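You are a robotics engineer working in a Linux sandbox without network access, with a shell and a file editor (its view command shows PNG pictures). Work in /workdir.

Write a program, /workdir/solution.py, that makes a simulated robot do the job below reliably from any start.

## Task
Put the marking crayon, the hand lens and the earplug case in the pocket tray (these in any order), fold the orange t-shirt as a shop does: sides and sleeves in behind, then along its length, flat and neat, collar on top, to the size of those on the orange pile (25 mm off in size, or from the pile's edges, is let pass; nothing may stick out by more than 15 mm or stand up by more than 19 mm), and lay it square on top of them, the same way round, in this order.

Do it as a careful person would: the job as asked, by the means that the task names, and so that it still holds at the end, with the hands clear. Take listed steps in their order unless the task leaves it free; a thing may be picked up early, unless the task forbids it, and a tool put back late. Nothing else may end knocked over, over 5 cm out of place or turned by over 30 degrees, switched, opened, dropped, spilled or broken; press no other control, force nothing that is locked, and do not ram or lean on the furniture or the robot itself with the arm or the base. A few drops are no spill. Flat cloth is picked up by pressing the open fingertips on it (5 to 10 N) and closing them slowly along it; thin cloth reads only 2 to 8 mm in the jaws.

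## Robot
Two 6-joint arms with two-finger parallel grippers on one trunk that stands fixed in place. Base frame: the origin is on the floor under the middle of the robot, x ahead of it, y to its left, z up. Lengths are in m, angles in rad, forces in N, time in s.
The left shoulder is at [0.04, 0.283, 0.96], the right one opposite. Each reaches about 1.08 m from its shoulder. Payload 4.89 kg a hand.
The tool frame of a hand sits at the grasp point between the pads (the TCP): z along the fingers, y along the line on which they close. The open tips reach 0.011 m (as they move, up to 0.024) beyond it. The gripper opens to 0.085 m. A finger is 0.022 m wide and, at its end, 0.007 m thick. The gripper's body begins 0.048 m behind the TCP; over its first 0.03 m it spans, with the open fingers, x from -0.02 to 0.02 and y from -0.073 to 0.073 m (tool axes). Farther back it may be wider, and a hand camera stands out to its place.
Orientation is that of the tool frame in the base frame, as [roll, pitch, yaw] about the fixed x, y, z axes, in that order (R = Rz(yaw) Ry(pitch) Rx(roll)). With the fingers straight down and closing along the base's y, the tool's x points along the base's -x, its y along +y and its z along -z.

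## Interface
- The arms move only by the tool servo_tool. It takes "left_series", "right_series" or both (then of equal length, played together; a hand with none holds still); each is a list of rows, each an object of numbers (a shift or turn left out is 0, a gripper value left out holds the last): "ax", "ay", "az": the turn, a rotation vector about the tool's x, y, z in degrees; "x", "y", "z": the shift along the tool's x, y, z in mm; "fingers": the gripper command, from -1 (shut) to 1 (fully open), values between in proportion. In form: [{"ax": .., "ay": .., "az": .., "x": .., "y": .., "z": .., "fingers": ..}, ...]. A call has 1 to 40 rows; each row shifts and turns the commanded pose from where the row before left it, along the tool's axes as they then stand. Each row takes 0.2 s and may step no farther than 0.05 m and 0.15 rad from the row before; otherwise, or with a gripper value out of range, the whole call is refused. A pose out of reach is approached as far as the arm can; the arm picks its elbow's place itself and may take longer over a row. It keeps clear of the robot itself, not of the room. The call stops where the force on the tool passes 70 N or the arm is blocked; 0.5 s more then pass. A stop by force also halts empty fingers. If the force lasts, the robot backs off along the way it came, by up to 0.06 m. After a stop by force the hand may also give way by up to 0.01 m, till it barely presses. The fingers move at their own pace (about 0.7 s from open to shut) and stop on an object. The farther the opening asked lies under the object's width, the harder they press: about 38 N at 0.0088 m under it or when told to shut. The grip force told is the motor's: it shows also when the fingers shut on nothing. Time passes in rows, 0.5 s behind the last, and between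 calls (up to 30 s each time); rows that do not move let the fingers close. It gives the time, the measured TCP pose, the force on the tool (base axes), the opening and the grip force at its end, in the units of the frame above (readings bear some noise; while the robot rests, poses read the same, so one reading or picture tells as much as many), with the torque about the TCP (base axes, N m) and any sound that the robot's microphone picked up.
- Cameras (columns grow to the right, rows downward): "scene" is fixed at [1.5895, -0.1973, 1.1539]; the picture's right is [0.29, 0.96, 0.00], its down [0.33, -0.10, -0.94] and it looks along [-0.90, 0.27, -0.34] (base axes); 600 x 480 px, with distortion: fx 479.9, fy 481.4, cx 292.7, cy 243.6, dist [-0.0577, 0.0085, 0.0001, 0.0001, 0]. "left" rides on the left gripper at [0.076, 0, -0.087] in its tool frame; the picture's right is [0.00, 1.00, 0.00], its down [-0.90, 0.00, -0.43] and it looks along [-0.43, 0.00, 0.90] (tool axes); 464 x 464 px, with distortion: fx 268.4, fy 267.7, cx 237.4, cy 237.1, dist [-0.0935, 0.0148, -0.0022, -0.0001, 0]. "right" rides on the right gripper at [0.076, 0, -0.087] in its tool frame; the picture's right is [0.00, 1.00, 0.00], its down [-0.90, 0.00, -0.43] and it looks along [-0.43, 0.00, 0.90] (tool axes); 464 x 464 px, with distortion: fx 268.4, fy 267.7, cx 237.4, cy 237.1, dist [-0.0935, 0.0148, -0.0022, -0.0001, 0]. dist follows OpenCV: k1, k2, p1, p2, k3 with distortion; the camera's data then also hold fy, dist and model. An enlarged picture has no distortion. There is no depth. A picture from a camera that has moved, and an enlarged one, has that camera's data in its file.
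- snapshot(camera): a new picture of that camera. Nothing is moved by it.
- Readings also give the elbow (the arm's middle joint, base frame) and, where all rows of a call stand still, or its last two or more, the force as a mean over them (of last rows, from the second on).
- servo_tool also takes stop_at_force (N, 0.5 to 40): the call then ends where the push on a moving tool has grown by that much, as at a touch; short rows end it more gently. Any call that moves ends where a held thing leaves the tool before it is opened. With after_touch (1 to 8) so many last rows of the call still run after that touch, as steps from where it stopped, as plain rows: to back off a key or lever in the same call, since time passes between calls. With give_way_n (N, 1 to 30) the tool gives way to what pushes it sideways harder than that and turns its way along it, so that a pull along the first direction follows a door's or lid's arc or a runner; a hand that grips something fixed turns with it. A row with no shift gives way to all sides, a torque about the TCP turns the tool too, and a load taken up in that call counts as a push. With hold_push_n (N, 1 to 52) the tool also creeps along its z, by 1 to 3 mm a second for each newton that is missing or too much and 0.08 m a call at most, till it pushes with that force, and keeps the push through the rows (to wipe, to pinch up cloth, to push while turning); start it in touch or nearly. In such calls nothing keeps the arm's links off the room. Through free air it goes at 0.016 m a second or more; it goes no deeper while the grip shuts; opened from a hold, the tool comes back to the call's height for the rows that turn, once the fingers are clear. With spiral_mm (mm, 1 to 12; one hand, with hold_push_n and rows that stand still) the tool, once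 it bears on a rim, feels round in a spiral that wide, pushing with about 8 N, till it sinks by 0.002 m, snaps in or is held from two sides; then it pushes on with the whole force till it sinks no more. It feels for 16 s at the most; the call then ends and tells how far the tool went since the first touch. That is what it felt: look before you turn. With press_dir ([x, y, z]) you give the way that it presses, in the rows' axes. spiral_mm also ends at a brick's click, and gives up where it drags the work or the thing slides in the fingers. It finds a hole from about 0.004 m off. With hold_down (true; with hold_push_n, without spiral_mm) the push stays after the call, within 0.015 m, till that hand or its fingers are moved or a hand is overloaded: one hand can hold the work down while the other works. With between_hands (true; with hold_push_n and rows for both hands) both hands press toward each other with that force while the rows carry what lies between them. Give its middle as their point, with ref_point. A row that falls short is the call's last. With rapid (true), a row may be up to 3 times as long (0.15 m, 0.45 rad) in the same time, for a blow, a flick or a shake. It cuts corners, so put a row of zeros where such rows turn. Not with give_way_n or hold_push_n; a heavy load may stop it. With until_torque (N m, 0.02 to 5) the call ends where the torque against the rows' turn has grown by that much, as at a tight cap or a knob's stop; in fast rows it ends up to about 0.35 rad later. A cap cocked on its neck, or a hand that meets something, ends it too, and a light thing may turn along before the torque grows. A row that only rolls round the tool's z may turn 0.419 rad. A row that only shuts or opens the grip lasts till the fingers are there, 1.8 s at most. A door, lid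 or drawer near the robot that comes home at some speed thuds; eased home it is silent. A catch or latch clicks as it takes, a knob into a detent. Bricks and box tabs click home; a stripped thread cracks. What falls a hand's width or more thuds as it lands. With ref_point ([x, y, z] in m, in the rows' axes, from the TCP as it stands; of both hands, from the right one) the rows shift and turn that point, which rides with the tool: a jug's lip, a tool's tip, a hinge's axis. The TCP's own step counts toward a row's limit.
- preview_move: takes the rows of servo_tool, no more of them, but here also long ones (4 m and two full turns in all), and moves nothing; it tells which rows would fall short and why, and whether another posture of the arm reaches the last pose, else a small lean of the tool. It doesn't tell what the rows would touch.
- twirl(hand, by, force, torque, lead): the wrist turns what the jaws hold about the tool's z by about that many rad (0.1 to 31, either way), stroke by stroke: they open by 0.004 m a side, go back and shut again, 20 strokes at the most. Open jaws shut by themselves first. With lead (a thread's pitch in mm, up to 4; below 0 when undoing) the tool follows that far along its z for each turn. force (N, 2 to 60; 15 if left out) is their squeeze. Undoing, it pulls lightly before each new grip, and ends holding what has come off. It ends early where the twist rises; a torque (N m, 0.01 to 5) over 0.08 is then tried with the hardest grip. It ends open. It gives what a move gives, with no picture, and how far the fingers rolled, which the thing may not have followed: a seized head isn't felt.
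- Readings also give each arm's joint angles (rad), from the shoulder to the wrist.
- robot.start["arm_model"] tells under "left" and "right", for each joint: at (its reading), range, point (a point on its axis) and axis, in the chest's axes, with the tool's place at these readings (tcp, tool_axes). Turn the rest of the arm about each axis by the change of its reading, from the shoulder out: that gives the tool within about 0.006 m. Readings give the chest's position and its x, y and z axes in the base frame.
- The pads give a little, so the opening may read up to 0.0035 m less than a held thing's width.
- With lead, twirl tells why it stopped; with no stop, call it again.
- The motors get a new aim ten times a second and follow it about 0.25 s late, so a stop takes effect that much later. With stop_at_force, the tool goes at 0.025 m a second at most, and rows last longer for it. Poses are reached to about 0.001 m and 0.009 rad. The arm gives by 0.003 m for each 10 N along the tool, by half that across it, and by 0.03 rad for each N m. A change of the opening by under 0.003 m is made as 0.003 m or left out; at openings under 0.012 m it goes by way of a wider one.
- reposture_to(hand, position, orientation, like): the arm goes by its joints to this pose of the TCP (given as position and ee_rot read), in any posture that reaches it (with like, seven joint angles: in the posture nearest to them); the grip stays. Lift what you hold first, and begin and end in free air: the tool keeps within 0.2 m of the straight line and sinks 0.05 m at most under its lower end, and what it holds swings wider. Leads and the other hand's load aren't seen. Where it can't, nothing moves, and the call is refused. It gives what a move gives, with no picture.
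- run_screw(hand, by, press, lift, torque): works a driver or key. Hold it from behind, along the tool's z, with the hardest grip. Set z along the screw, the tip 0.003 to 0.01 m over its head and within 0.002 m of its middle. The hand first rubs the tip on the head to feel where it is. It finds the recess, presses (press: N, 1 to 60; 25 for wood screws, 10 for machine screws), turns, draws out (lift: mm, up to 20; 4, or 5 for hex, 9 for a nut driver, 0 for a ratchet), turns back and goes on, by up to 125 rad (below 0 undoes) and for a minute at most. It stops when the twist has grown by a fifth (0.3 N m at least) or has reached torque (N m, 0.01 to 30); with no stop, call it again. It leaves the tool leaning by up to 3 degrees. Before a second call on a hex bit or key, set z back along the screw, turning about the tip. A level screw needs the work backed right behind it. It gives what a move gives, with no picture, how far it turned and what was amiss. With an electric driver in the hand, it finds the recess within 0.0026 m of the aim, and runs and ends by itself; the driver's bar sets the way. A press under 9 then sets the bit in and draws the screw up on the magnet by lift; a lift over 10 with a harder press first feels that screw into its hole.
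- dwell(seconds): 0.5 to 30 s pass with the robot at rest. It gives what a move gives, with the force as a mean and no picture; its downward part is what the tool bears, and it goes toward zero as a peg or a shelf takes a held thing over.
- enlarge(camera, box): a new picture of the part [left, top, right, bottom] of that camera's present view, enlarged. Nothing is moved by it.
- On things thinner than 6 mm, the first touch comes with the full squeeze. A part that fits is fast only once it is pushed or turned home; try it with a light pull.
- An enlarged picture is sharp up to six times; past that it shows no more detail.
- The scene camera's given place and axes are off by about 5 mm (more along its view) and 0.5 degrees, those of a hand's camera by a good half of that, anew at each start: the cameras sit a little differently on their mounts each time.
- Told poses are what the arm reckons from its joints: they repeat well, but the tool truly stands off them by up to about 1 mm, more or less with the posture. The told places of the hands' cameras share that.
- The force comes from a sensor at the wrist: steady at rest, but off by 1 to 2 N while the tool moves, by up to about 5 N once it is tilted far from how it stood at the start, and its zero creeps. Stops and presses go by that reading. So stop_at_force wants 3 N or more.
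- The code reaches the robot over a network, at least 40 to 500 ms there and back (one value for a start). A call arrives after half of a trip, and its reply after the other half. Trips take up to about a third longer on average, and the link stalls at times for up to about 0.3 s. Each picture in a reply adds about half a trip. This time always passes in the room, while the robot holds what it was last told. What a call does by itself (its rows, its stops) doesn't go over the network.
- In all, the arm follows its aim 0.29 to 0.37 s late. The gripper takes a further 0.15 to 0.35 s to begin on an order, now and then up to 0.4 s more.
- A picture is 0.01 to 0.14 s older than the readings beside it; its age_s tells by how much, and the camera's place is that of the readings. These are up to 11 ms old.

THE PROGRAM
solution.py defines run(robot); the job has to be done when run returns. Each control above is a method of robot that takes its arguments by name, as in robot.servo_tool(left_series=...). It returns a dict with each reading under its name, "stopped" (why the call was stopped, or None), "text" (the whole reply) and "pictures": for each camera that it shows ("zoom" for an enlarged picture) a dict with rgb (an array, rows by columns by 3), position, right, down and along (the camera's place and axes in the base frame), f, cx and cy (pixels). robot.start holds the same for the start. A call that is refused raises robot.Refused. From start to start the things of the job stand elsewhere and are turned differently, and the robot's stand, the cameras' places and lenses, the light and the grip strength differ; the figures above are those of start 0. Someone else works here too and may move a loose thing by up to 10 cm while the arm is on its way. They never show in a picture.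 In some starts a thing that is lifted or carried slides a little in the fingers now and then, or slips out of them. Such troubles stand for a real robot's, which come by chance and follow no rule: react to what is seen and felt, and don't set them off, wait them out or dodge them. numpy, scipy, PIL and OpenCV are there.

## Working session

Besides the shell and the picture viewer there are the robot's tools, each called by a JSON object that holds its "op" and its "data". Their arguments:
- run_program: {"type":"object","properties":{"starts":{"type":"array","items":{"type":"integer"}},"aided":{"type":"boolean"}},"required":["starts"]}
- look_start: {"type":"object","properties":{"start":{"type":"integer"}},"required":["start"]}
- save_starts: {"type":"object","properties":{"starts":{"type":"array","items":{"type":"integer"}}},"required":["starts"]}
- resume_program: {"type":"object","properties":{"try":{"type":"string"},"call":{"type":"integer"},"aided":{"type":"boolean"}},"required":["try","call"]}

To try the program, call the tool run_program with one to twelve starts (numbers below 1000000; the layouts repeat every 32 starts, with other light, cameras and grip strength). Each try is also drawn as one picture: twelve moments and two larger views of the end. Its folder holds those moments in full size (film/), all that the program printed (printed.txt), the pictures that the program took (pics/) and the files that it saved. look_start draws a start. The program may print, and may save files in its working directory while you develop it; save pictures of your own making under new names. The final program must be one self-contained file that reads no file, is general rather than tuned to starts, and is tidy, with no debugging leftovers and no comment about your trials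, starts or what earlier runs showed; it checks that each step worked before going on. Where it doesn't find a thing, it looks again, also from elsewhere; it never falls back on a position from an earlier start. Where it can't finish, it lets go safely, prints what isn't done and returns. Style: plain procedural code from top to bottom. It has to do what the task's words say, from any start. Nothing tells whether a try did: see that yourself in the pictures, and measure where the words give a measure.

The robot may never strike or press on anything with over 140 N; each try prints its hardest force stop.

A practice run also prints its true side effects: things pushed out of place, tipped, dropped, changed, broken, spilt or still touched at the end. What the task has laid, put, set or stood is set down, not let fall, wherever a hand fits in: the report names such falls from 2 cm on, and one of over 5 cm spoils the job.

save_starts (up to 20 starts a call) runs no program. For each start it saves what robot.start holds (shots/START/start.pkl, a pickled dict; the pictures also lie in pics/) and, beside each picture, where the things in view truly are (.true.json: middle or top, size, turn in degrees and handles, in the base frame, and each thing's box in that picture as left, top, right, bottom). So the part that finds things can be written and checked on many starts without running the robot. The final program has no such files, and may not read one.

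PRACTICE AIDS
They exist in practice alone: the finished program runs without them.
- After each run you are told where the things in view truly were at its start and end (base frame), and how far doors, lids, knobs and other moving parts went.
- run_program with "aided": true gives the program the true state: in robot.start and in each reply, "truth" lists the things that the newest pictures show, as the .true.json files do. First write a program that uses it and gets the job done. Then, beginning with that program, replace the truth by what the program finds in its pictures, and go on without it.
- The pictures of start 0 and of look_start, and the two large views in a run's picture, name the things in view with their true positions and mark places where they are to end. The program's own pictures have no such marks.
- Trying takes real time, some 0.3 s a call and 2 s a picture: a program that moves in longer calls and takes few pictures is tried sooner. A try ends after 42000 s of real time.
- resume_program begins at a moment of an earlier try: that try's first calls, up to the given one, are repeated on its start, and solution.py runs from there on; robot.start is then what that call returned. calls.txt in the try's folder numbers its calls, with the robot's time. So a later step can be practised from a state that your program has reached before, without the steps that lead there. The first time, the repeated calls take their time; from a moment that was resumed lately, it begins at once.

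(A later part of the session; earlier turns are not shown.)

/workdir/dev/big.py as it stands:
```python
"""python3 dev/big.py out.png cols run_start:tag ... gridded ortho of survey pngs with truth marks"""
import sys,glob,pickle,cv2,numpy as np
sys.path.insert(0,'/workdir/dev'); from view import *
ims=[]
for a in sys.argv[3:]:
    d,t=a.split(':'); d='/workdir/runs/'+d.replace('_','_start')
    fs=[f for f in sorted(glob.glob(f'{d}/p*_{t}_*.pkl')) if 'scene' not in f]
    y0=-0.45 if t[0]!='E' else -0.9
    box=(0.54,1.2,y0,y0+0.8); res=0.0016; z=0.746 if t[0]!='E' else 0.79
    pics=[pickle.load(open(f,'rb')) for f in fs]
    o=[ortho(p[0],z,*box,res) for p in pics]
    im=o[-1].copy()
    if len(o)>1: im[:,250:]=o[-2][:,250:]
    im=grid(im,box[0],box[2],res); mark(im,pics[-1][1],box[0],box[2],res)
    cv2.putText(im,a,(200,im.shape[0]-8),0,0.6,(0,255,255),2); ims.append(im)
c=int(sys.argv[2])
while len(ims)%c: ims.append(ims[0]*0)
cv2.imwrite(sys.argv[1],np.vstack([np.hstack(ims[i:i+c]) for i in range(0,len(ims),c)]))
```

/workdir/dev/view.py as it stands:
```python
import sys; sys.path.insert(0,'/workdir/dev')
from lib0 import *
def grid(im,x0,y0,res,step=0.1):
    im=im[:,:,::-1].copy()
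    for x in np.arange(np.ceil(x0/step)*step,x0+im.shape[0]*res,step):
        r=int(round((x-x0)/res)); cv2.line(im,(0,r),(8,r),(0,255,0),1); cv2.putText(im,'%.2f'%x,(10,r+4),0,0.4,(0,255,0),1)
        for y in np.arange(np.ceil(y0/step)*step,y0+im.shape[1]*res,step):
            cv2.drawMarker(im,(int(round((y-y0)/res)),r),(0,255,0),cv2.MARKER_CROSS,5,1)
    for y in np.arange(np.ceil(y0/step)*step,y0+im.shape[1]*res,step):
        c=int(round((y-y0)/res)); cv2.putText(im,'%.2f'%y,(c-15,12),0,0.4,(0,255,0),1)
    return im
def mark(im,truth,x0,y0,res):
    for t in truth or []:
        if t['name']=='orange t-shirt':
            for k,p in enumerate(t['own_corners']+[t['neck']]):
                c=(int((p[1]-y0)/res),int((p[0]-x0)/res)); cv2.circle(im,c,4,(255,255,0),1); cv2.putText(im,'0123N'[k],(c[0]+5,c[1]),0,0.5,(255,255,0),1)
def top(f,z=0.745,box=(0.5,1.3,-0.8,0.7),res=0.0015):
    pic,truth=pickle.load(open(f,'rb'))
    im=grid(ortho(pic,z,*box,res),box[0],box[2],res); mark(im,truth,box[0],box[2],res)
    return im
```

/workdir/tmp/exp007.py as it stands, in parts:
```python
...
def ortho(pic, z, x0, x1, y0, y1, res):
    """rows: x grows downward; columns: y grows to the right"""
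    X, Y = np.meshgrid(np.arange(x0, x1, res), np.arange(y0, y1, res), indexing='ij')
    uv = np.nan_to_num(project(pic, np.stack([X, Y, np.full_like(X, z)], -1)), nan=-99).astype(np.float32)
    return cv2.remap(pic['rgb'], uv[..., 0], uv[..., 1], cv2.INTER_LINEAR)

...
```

View /workdir/tmp/a.png

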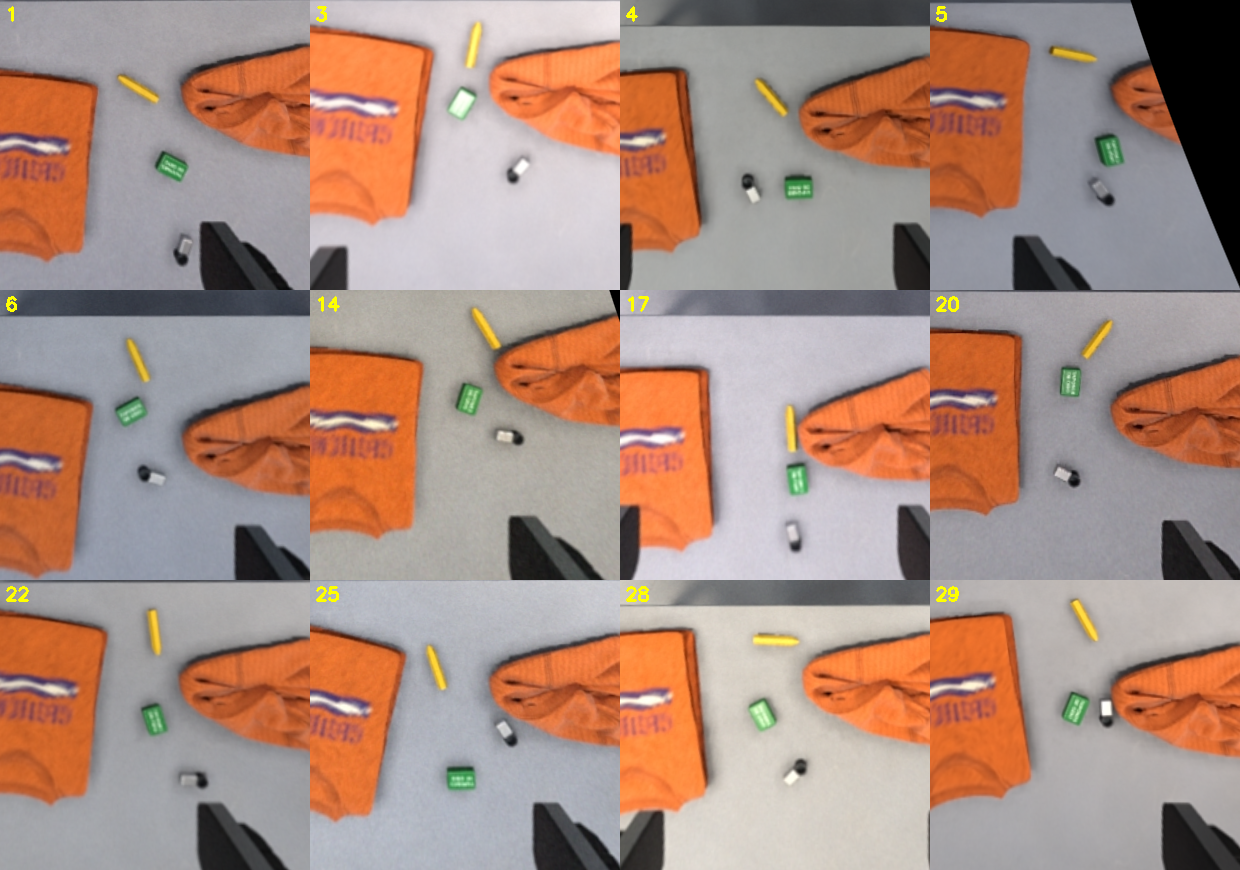

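```bash
cd /workdir; ls runs/007_start1 runs/006_start0 | head -40; cat > tmp/t.py <<'E'
import sys,glob,pickle; sys.path.insert(0,'/workdir/dev')
from view import *
import json
def T(n):
    out={}
    for f in glob.glob(f'/workdir/shots/{n}/pics/*.true.json'):
        d=json.load(open(f)); d=d if isinstance(d,list) else d.get('things',d)
        for t in d: out.setdefault(t['name'],t)
    return out
def key(n): t=T(n)['orange t-shirt']; return np.array(t['own_corners']+[t['neck']])[:,:2]
def fit(n):
    A,B=key(0),key(n); a,b=A-A.mean(0),B-B.mean(0)
    th=np.arctan2((a[:,0]*b[:,1]-a[:,1]*b[:,0]).sum(),(a*b).sum()); R=np.array([[np.cos(th),np.sin(th)],[-np.sin(th),np.cos(th)]])
    return lambda p:(np.array(p)-A.mean(0))@R+B.mean(0),np.degrees(th)
if __name__=='__main__':
  ims=[]
  for s in (1,20):
    pic,truth=pickle.load(open(f'runs/007_start{s}/heap.pkl','rb')); f,th=fit(s); c=f((0.76,0.02))
    x0,y0=c[0]-0.17,c[1]-0.32; res=0.0006
    im=grid(ortho(pic,0.752,x0,x0+0.33,y0,y0+0.66,res),x0,y0,res,0.05); mark(im,truth,x0,y0,res)
    for p in ((0.715,-0.14),(0.803,0.255),(0.811,0.264)):
        q=f(p); cv2.circle(im,(int((q[1]-y0)/res),int((q[0]-x0)/res)),5,(255,0,255),2)
    ims.append(im[:549,:1099]); print(th,pic['position'])
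  cv2.imwrite('tmp/a.png',np.vstack(ims))
E
cp tmp/t.py dev/heapfit.py; python3 tmp/t.py
```

```text
runs/006_start0:
calls.txt
film
film.png
gl.pkl
gl.png
gr.pkl
gr.png
o_l.pkl
o_l.png
o_r.pkl
o_r.png
pics
printed.txt
s1.pkl
s1.png
s2.pkl
s2.png
s3.pkl
s3.png
s4.pkl
s4.png
s5.pkl
s5.png
solution.py

runs/007_start1:
calls.txt
film
film.png
gl.pkl
gl.png
gr.pkl
gr.png
heap.pkl
heap.png
lens.pkl
lens.png
o_l.pkl
o_l.png
-3.119444432960876 [0.6443 0.1888 1.2075]
0.7636048613595556 [0.6443 0.1298 1.2081]
```

View /workdir/tmp/a.png

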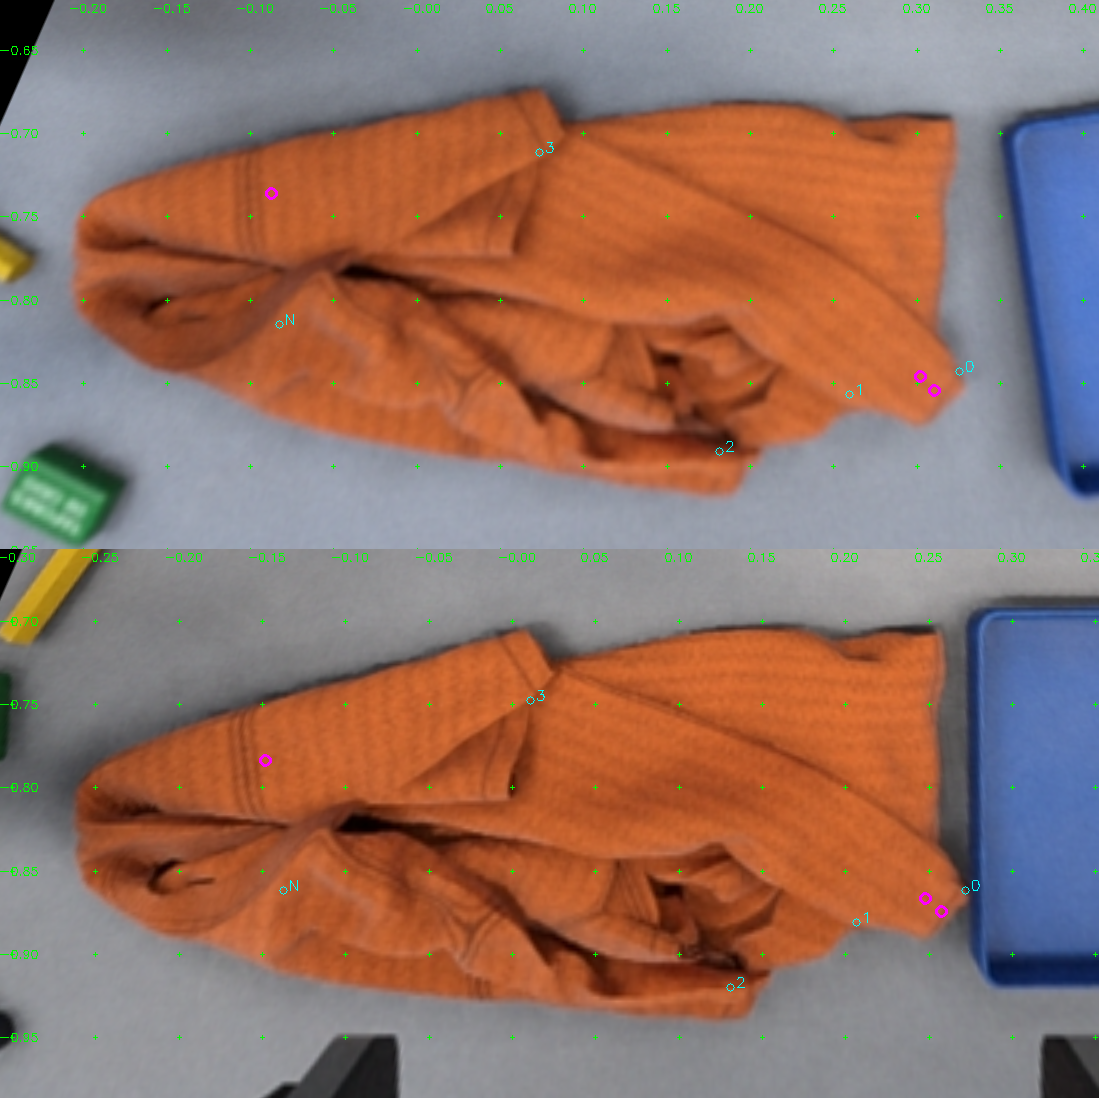

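```bash
cd /workdir; python3 dev/sheet.py 010 tmp/a.png A all 190 4; grep -h "held" runs/010_start*/log.txt | grep "0.255" | cut -c1-140
```

```text
[528|40.3] held l [0.803 0.255 0.788] F[0.2, 0.0, -1.3] g4.5/38 | r [ 0.715 -0.141  0.804] F[-0.3, -0.8, -0.3] g5.9/16
[549|46.2] held l [0.803 0.255 0.787] F[-0.1, 1.0, 0.2] g4.8/28 | r [ 0.714 -0.14   0.804] F[0.3, 0.0, -1.1] g7.5/19
[563|46.8] held l [0.804 0.255 0.787] F[0.6, -0.2, -0.4] g4.8/32 | r [ 0.715 -0.14   0.803] F[0.7, -0.2, -1.0] g6.7/20
[409|38.6] held l [0.803 0.255 0.788] F[-0.1, 0.8, -0.8] g4.4/42 | r [ 0.715 -0.14   0.804] F[-0.5, 0.1, 0.0] g4.8/42
[562|45.1] held l [0.803 0.255 0.787] F[-0.2, 0.2, 0.0] g4.3/38 | r [ 0.715 -0.141  0.804] F[0.1, 0.2, -0.6] g5.1/38
[552|42.9] held l [0.803 0.255 0.788] F[-0.1, -0.4, 0.0] g4.7/29 | r [ 0.715 -0.14   0.804] F[0.0, 0.2, -0.5] g7.7/18
[363|37.8] held l [0.804 0.255 0.788] F[0.5, -0.3, -0.7] g4.8/27 | r [ 0.715 -0.141  0.804] F[-0.3, -0.6, -0.4] g7.6/15
[358|39.1] held l [0.803 0.255 0.788] F[0.1, 0.5, -0.1] g5.0/33 | r [ 0.715 -0.14   0.804] F[-0.3, 0.5, 0.0] g7.3/21
[328|38.7] held l [0.803 0.255 0.787] F[-0.9, 0.3, -0.1] g4.7/44 | r [ 0.715 -0.14   0.804] F[-0.2, 0.1, 0.2] g6.5/27
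```

View /workdir/tmp/a.png

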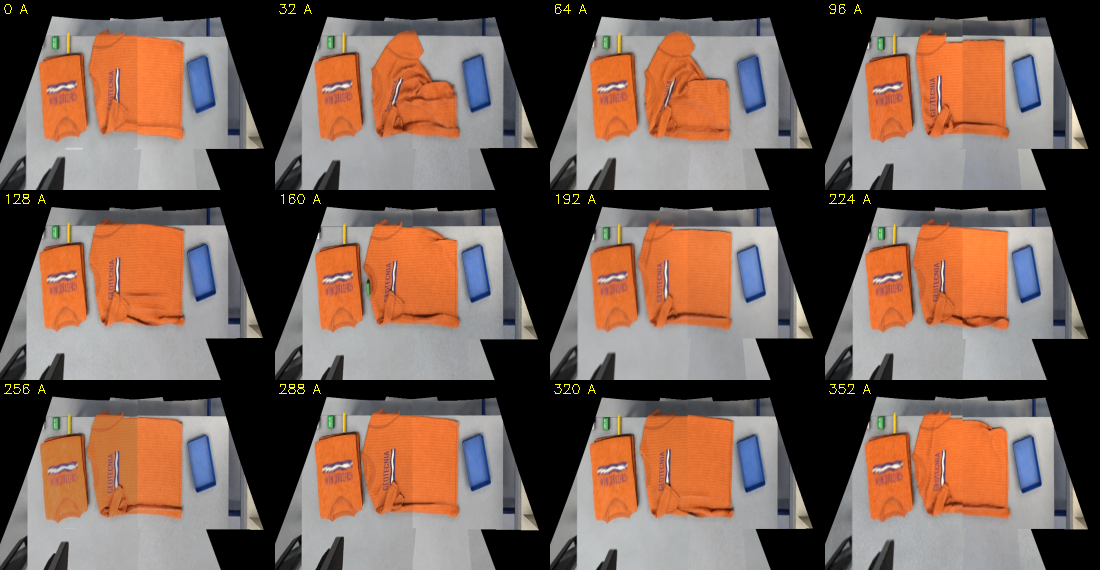

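```bash
cd /workdir; python3 dev/big.py tmp/a.png 3 010_0:A 010_96:A 010_192:A 010_0:B 010_96:B 010_192:B; python3 -c "
import cv2; a=cv2.imread('/workdir/tmp/a.png'); cv2.imwrite('/workdir/tmp/a.png',cv2.resize(a,None,fx=.85,fy=.85,interpolation=cv2.INTER_AREA))"; python3 dev/sheet.py 010 tmp/b.png c1hang 0,96,192,224,288,32 260 3
```

```text
(no output)
```

View /workdir/tmp/a.png

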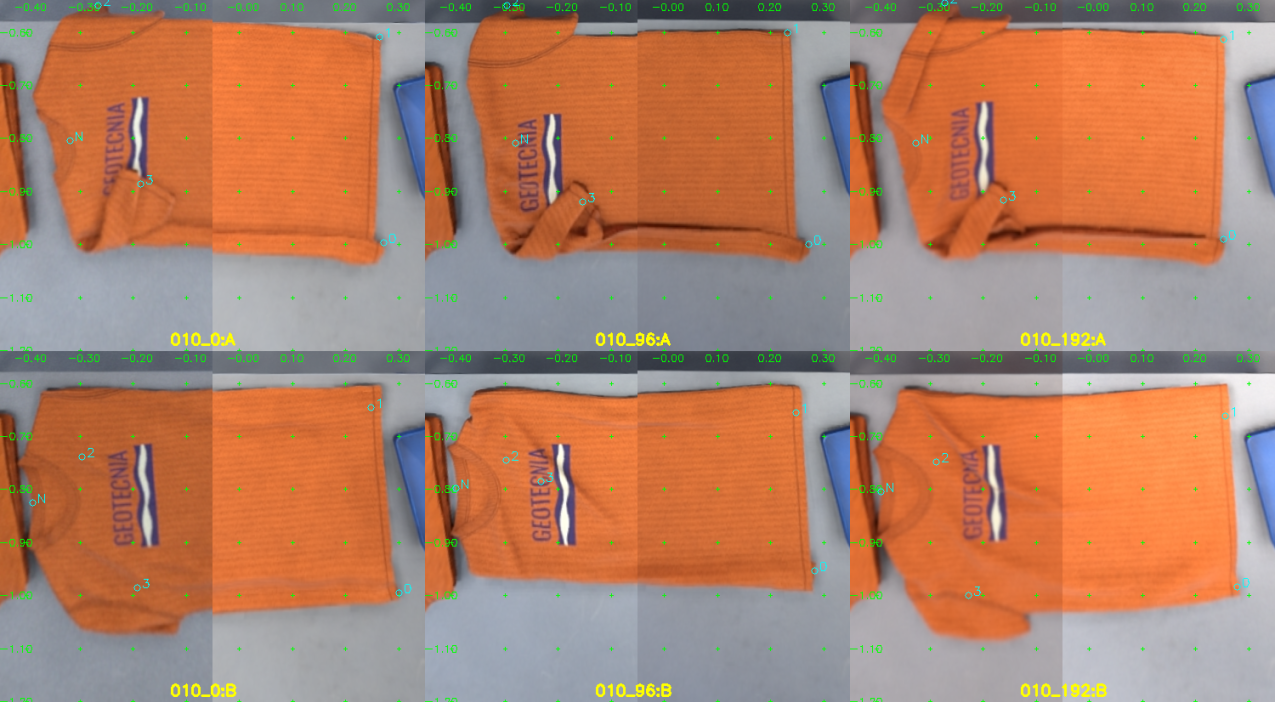

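View /workdir/tmp/b.png

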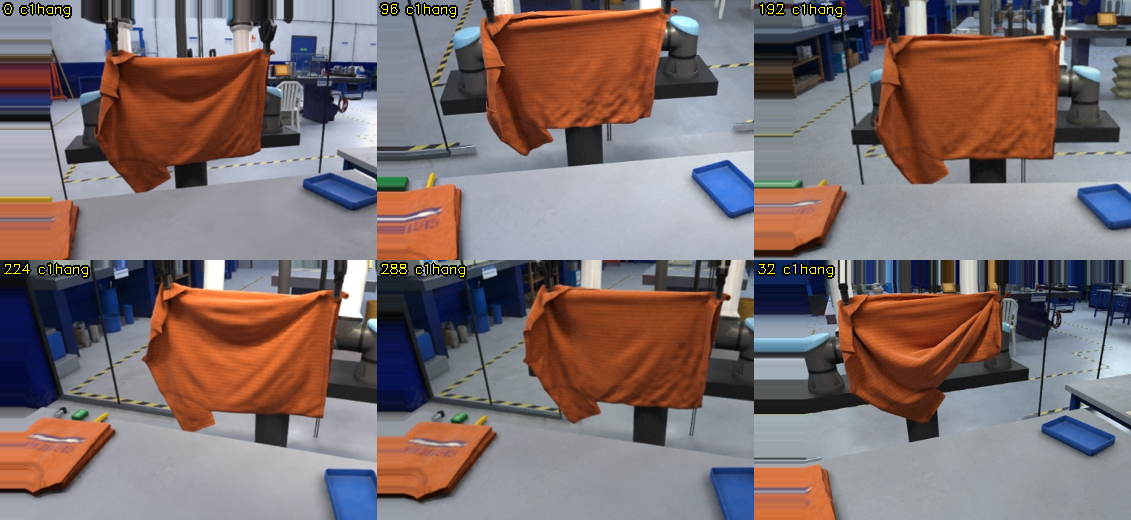

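```bash
cd /workdir; for s in 32 64 160; do grep -m1 "held" runs/010_start$s/log.txt | cut -c1-140; done; for s in 0 32 64 96 128 160 192 224 256 288 320 352; do grep -m1 "c1hang" runs/010_start$s/log.txt | cut -c1-140; done; cat runs/010_start160/calls.txt | sed -n 5,16p | cut -c1-200
```

```text
[552|42.9] held l [0.803 0.255 0.788] F[-0.1, -0.4, 0.0] g4.7/29 | r [ 0.715 -0.14   0.804] F[0.0, 0.2, -0.5] g7.7/18
[328|38.7] held l [0.803 0.255 0.787] F[-0.9, 0.3, -0.1] g4.7/44 | r [ 0.715 -0.14   0.804] F[-0.2, 0.1, 0.2] g6.5/27
[495|39.6] held l [0.802 0.254 0.787] F[0.2, -0.2, -0.4] g4.9/36 | r [ 0.715 -0.14   0.803] F[0.3, 0.3, -0.6] g5.5/37
[699|44.2] c1hang l [0.441 0.244 1.2  ] F[0.2, -1.0, -0.6] g4.5/37 | r [ 0.44  -0.282  1.199] F[0.1, 1.1, -0.1] g4.5/38 [[0.444, 0.279, 1.17
[746|47.0] c1hang l [0.441 0.244 1.201] F[0.1, -4.8, -0.1] g4.7/29 | r [ 0.439 -0.279  1.2  ] F[-0.4, 4.2, -0.9] g4.7/29 [[0.45, 0.273, 1.17
[503|42.7] c1hang l [0.44  0.242 1.2  ] F[0.1, -4.3, -0.7] g4.4/44 | r [ 0.439 -0.279  1.201] F[0.0, 3.9, -0.7] g4.4/44 [[0.447, 0.273, 1.17
[503|44.5] c1hang l [0.44  0.245 1.201] F[0.2, -10.4, 0.2] g4.8/20 | r [ 0.439 -0.276  1.201] F[0.8, 9.3, -0.6] g6.0/21 [[0.448, 0.276, 1.17
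[737|50.4] c1hang l [0.44  0.243 1.199] F[0.2, -0.3, -0.5] g4.8/28 | r [ 0.439 -0.281  1.199] F[0.1, -0.1, -0.7] g3.9/28 [[0.449, 0.274, 1.1
[695|44.4] c1hang l [0.439 0.242 1.199] F[0.0, -0.9, -1.0] g4.9/36 | r [ 0.441 -0.28   1.2  ] F[-0.1, 1.2, -0.4] g4.3/37 [[0.449, 0.272, 1.1
[547|49.1] c1hang l [0.44  0.244 1.201] F[0.0, -3.3, 0.0] g4.8/31 | r [ 0.44  -0.278  1.201] F[-1.1, 3.4, -0.6] g4.8/32 [[0.448, 0.275, 1.17
[795|52.0] c1hang l [0.44  0.244 1.201] F[0.6, -1.3, -0.6] g4.8/32 | r [ 0.442 -0.281  1.201] F[0.0, 1.1, -1.9] g4.5/32 [[0.448, 0.275, 1.17
[569|42.5] c1hang l [0.439 0.243 1.199] F[-0.3, -3.3, -0.6] g4.4/42 | r [ 0.44 -0.28  1.2 ] F[-0.3, 3.4, -1.1] g4.4/42 [[0.443, 0.276, 1.175
[767|49.2] c1hang l [0.439 0.245 1.199] F[0.5, -3.5, -0.4] g4.9/38 | r [ 0.439 -0.278  1.2  ] F[0.0, 3.9, -1.4] g4.9/38 [[0.445, 0.277, 1.17
[546|42.6] c1hang l [0.44  0.244 1.2  ] F[0.1, -0.7, -0.6] g4.8/27 | r [ 0.442 -0.279  1.201] F[-0.2, 0.6, -0.6] g4.4/27 [[0.449, 0.276, 1.1
[543|43.4] c1hang l [0.44  0.244 1.201] F[0.5, -4.7, -0.6] g5.0/32 | r [ 0.439 -0.28   1.201] F[0.1, 4.7, -0.4] g5.0/33 [[0.449, 0.274, 1.17
5 8.3 s servo_tool
6 10.8 s servo_tool
7 11.7 s servo_tool
8 13.2 s servo_tool
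9 15.3 s servo_tool
10 17.0 s servo_tool
11 20.4 s servo_tool
12 21.4 s servo_tool
13 23.1 s servo_tool
14 26.0 s servo_tool
15 27.5 s servo_tool
16 30.4 s servo_tool
```

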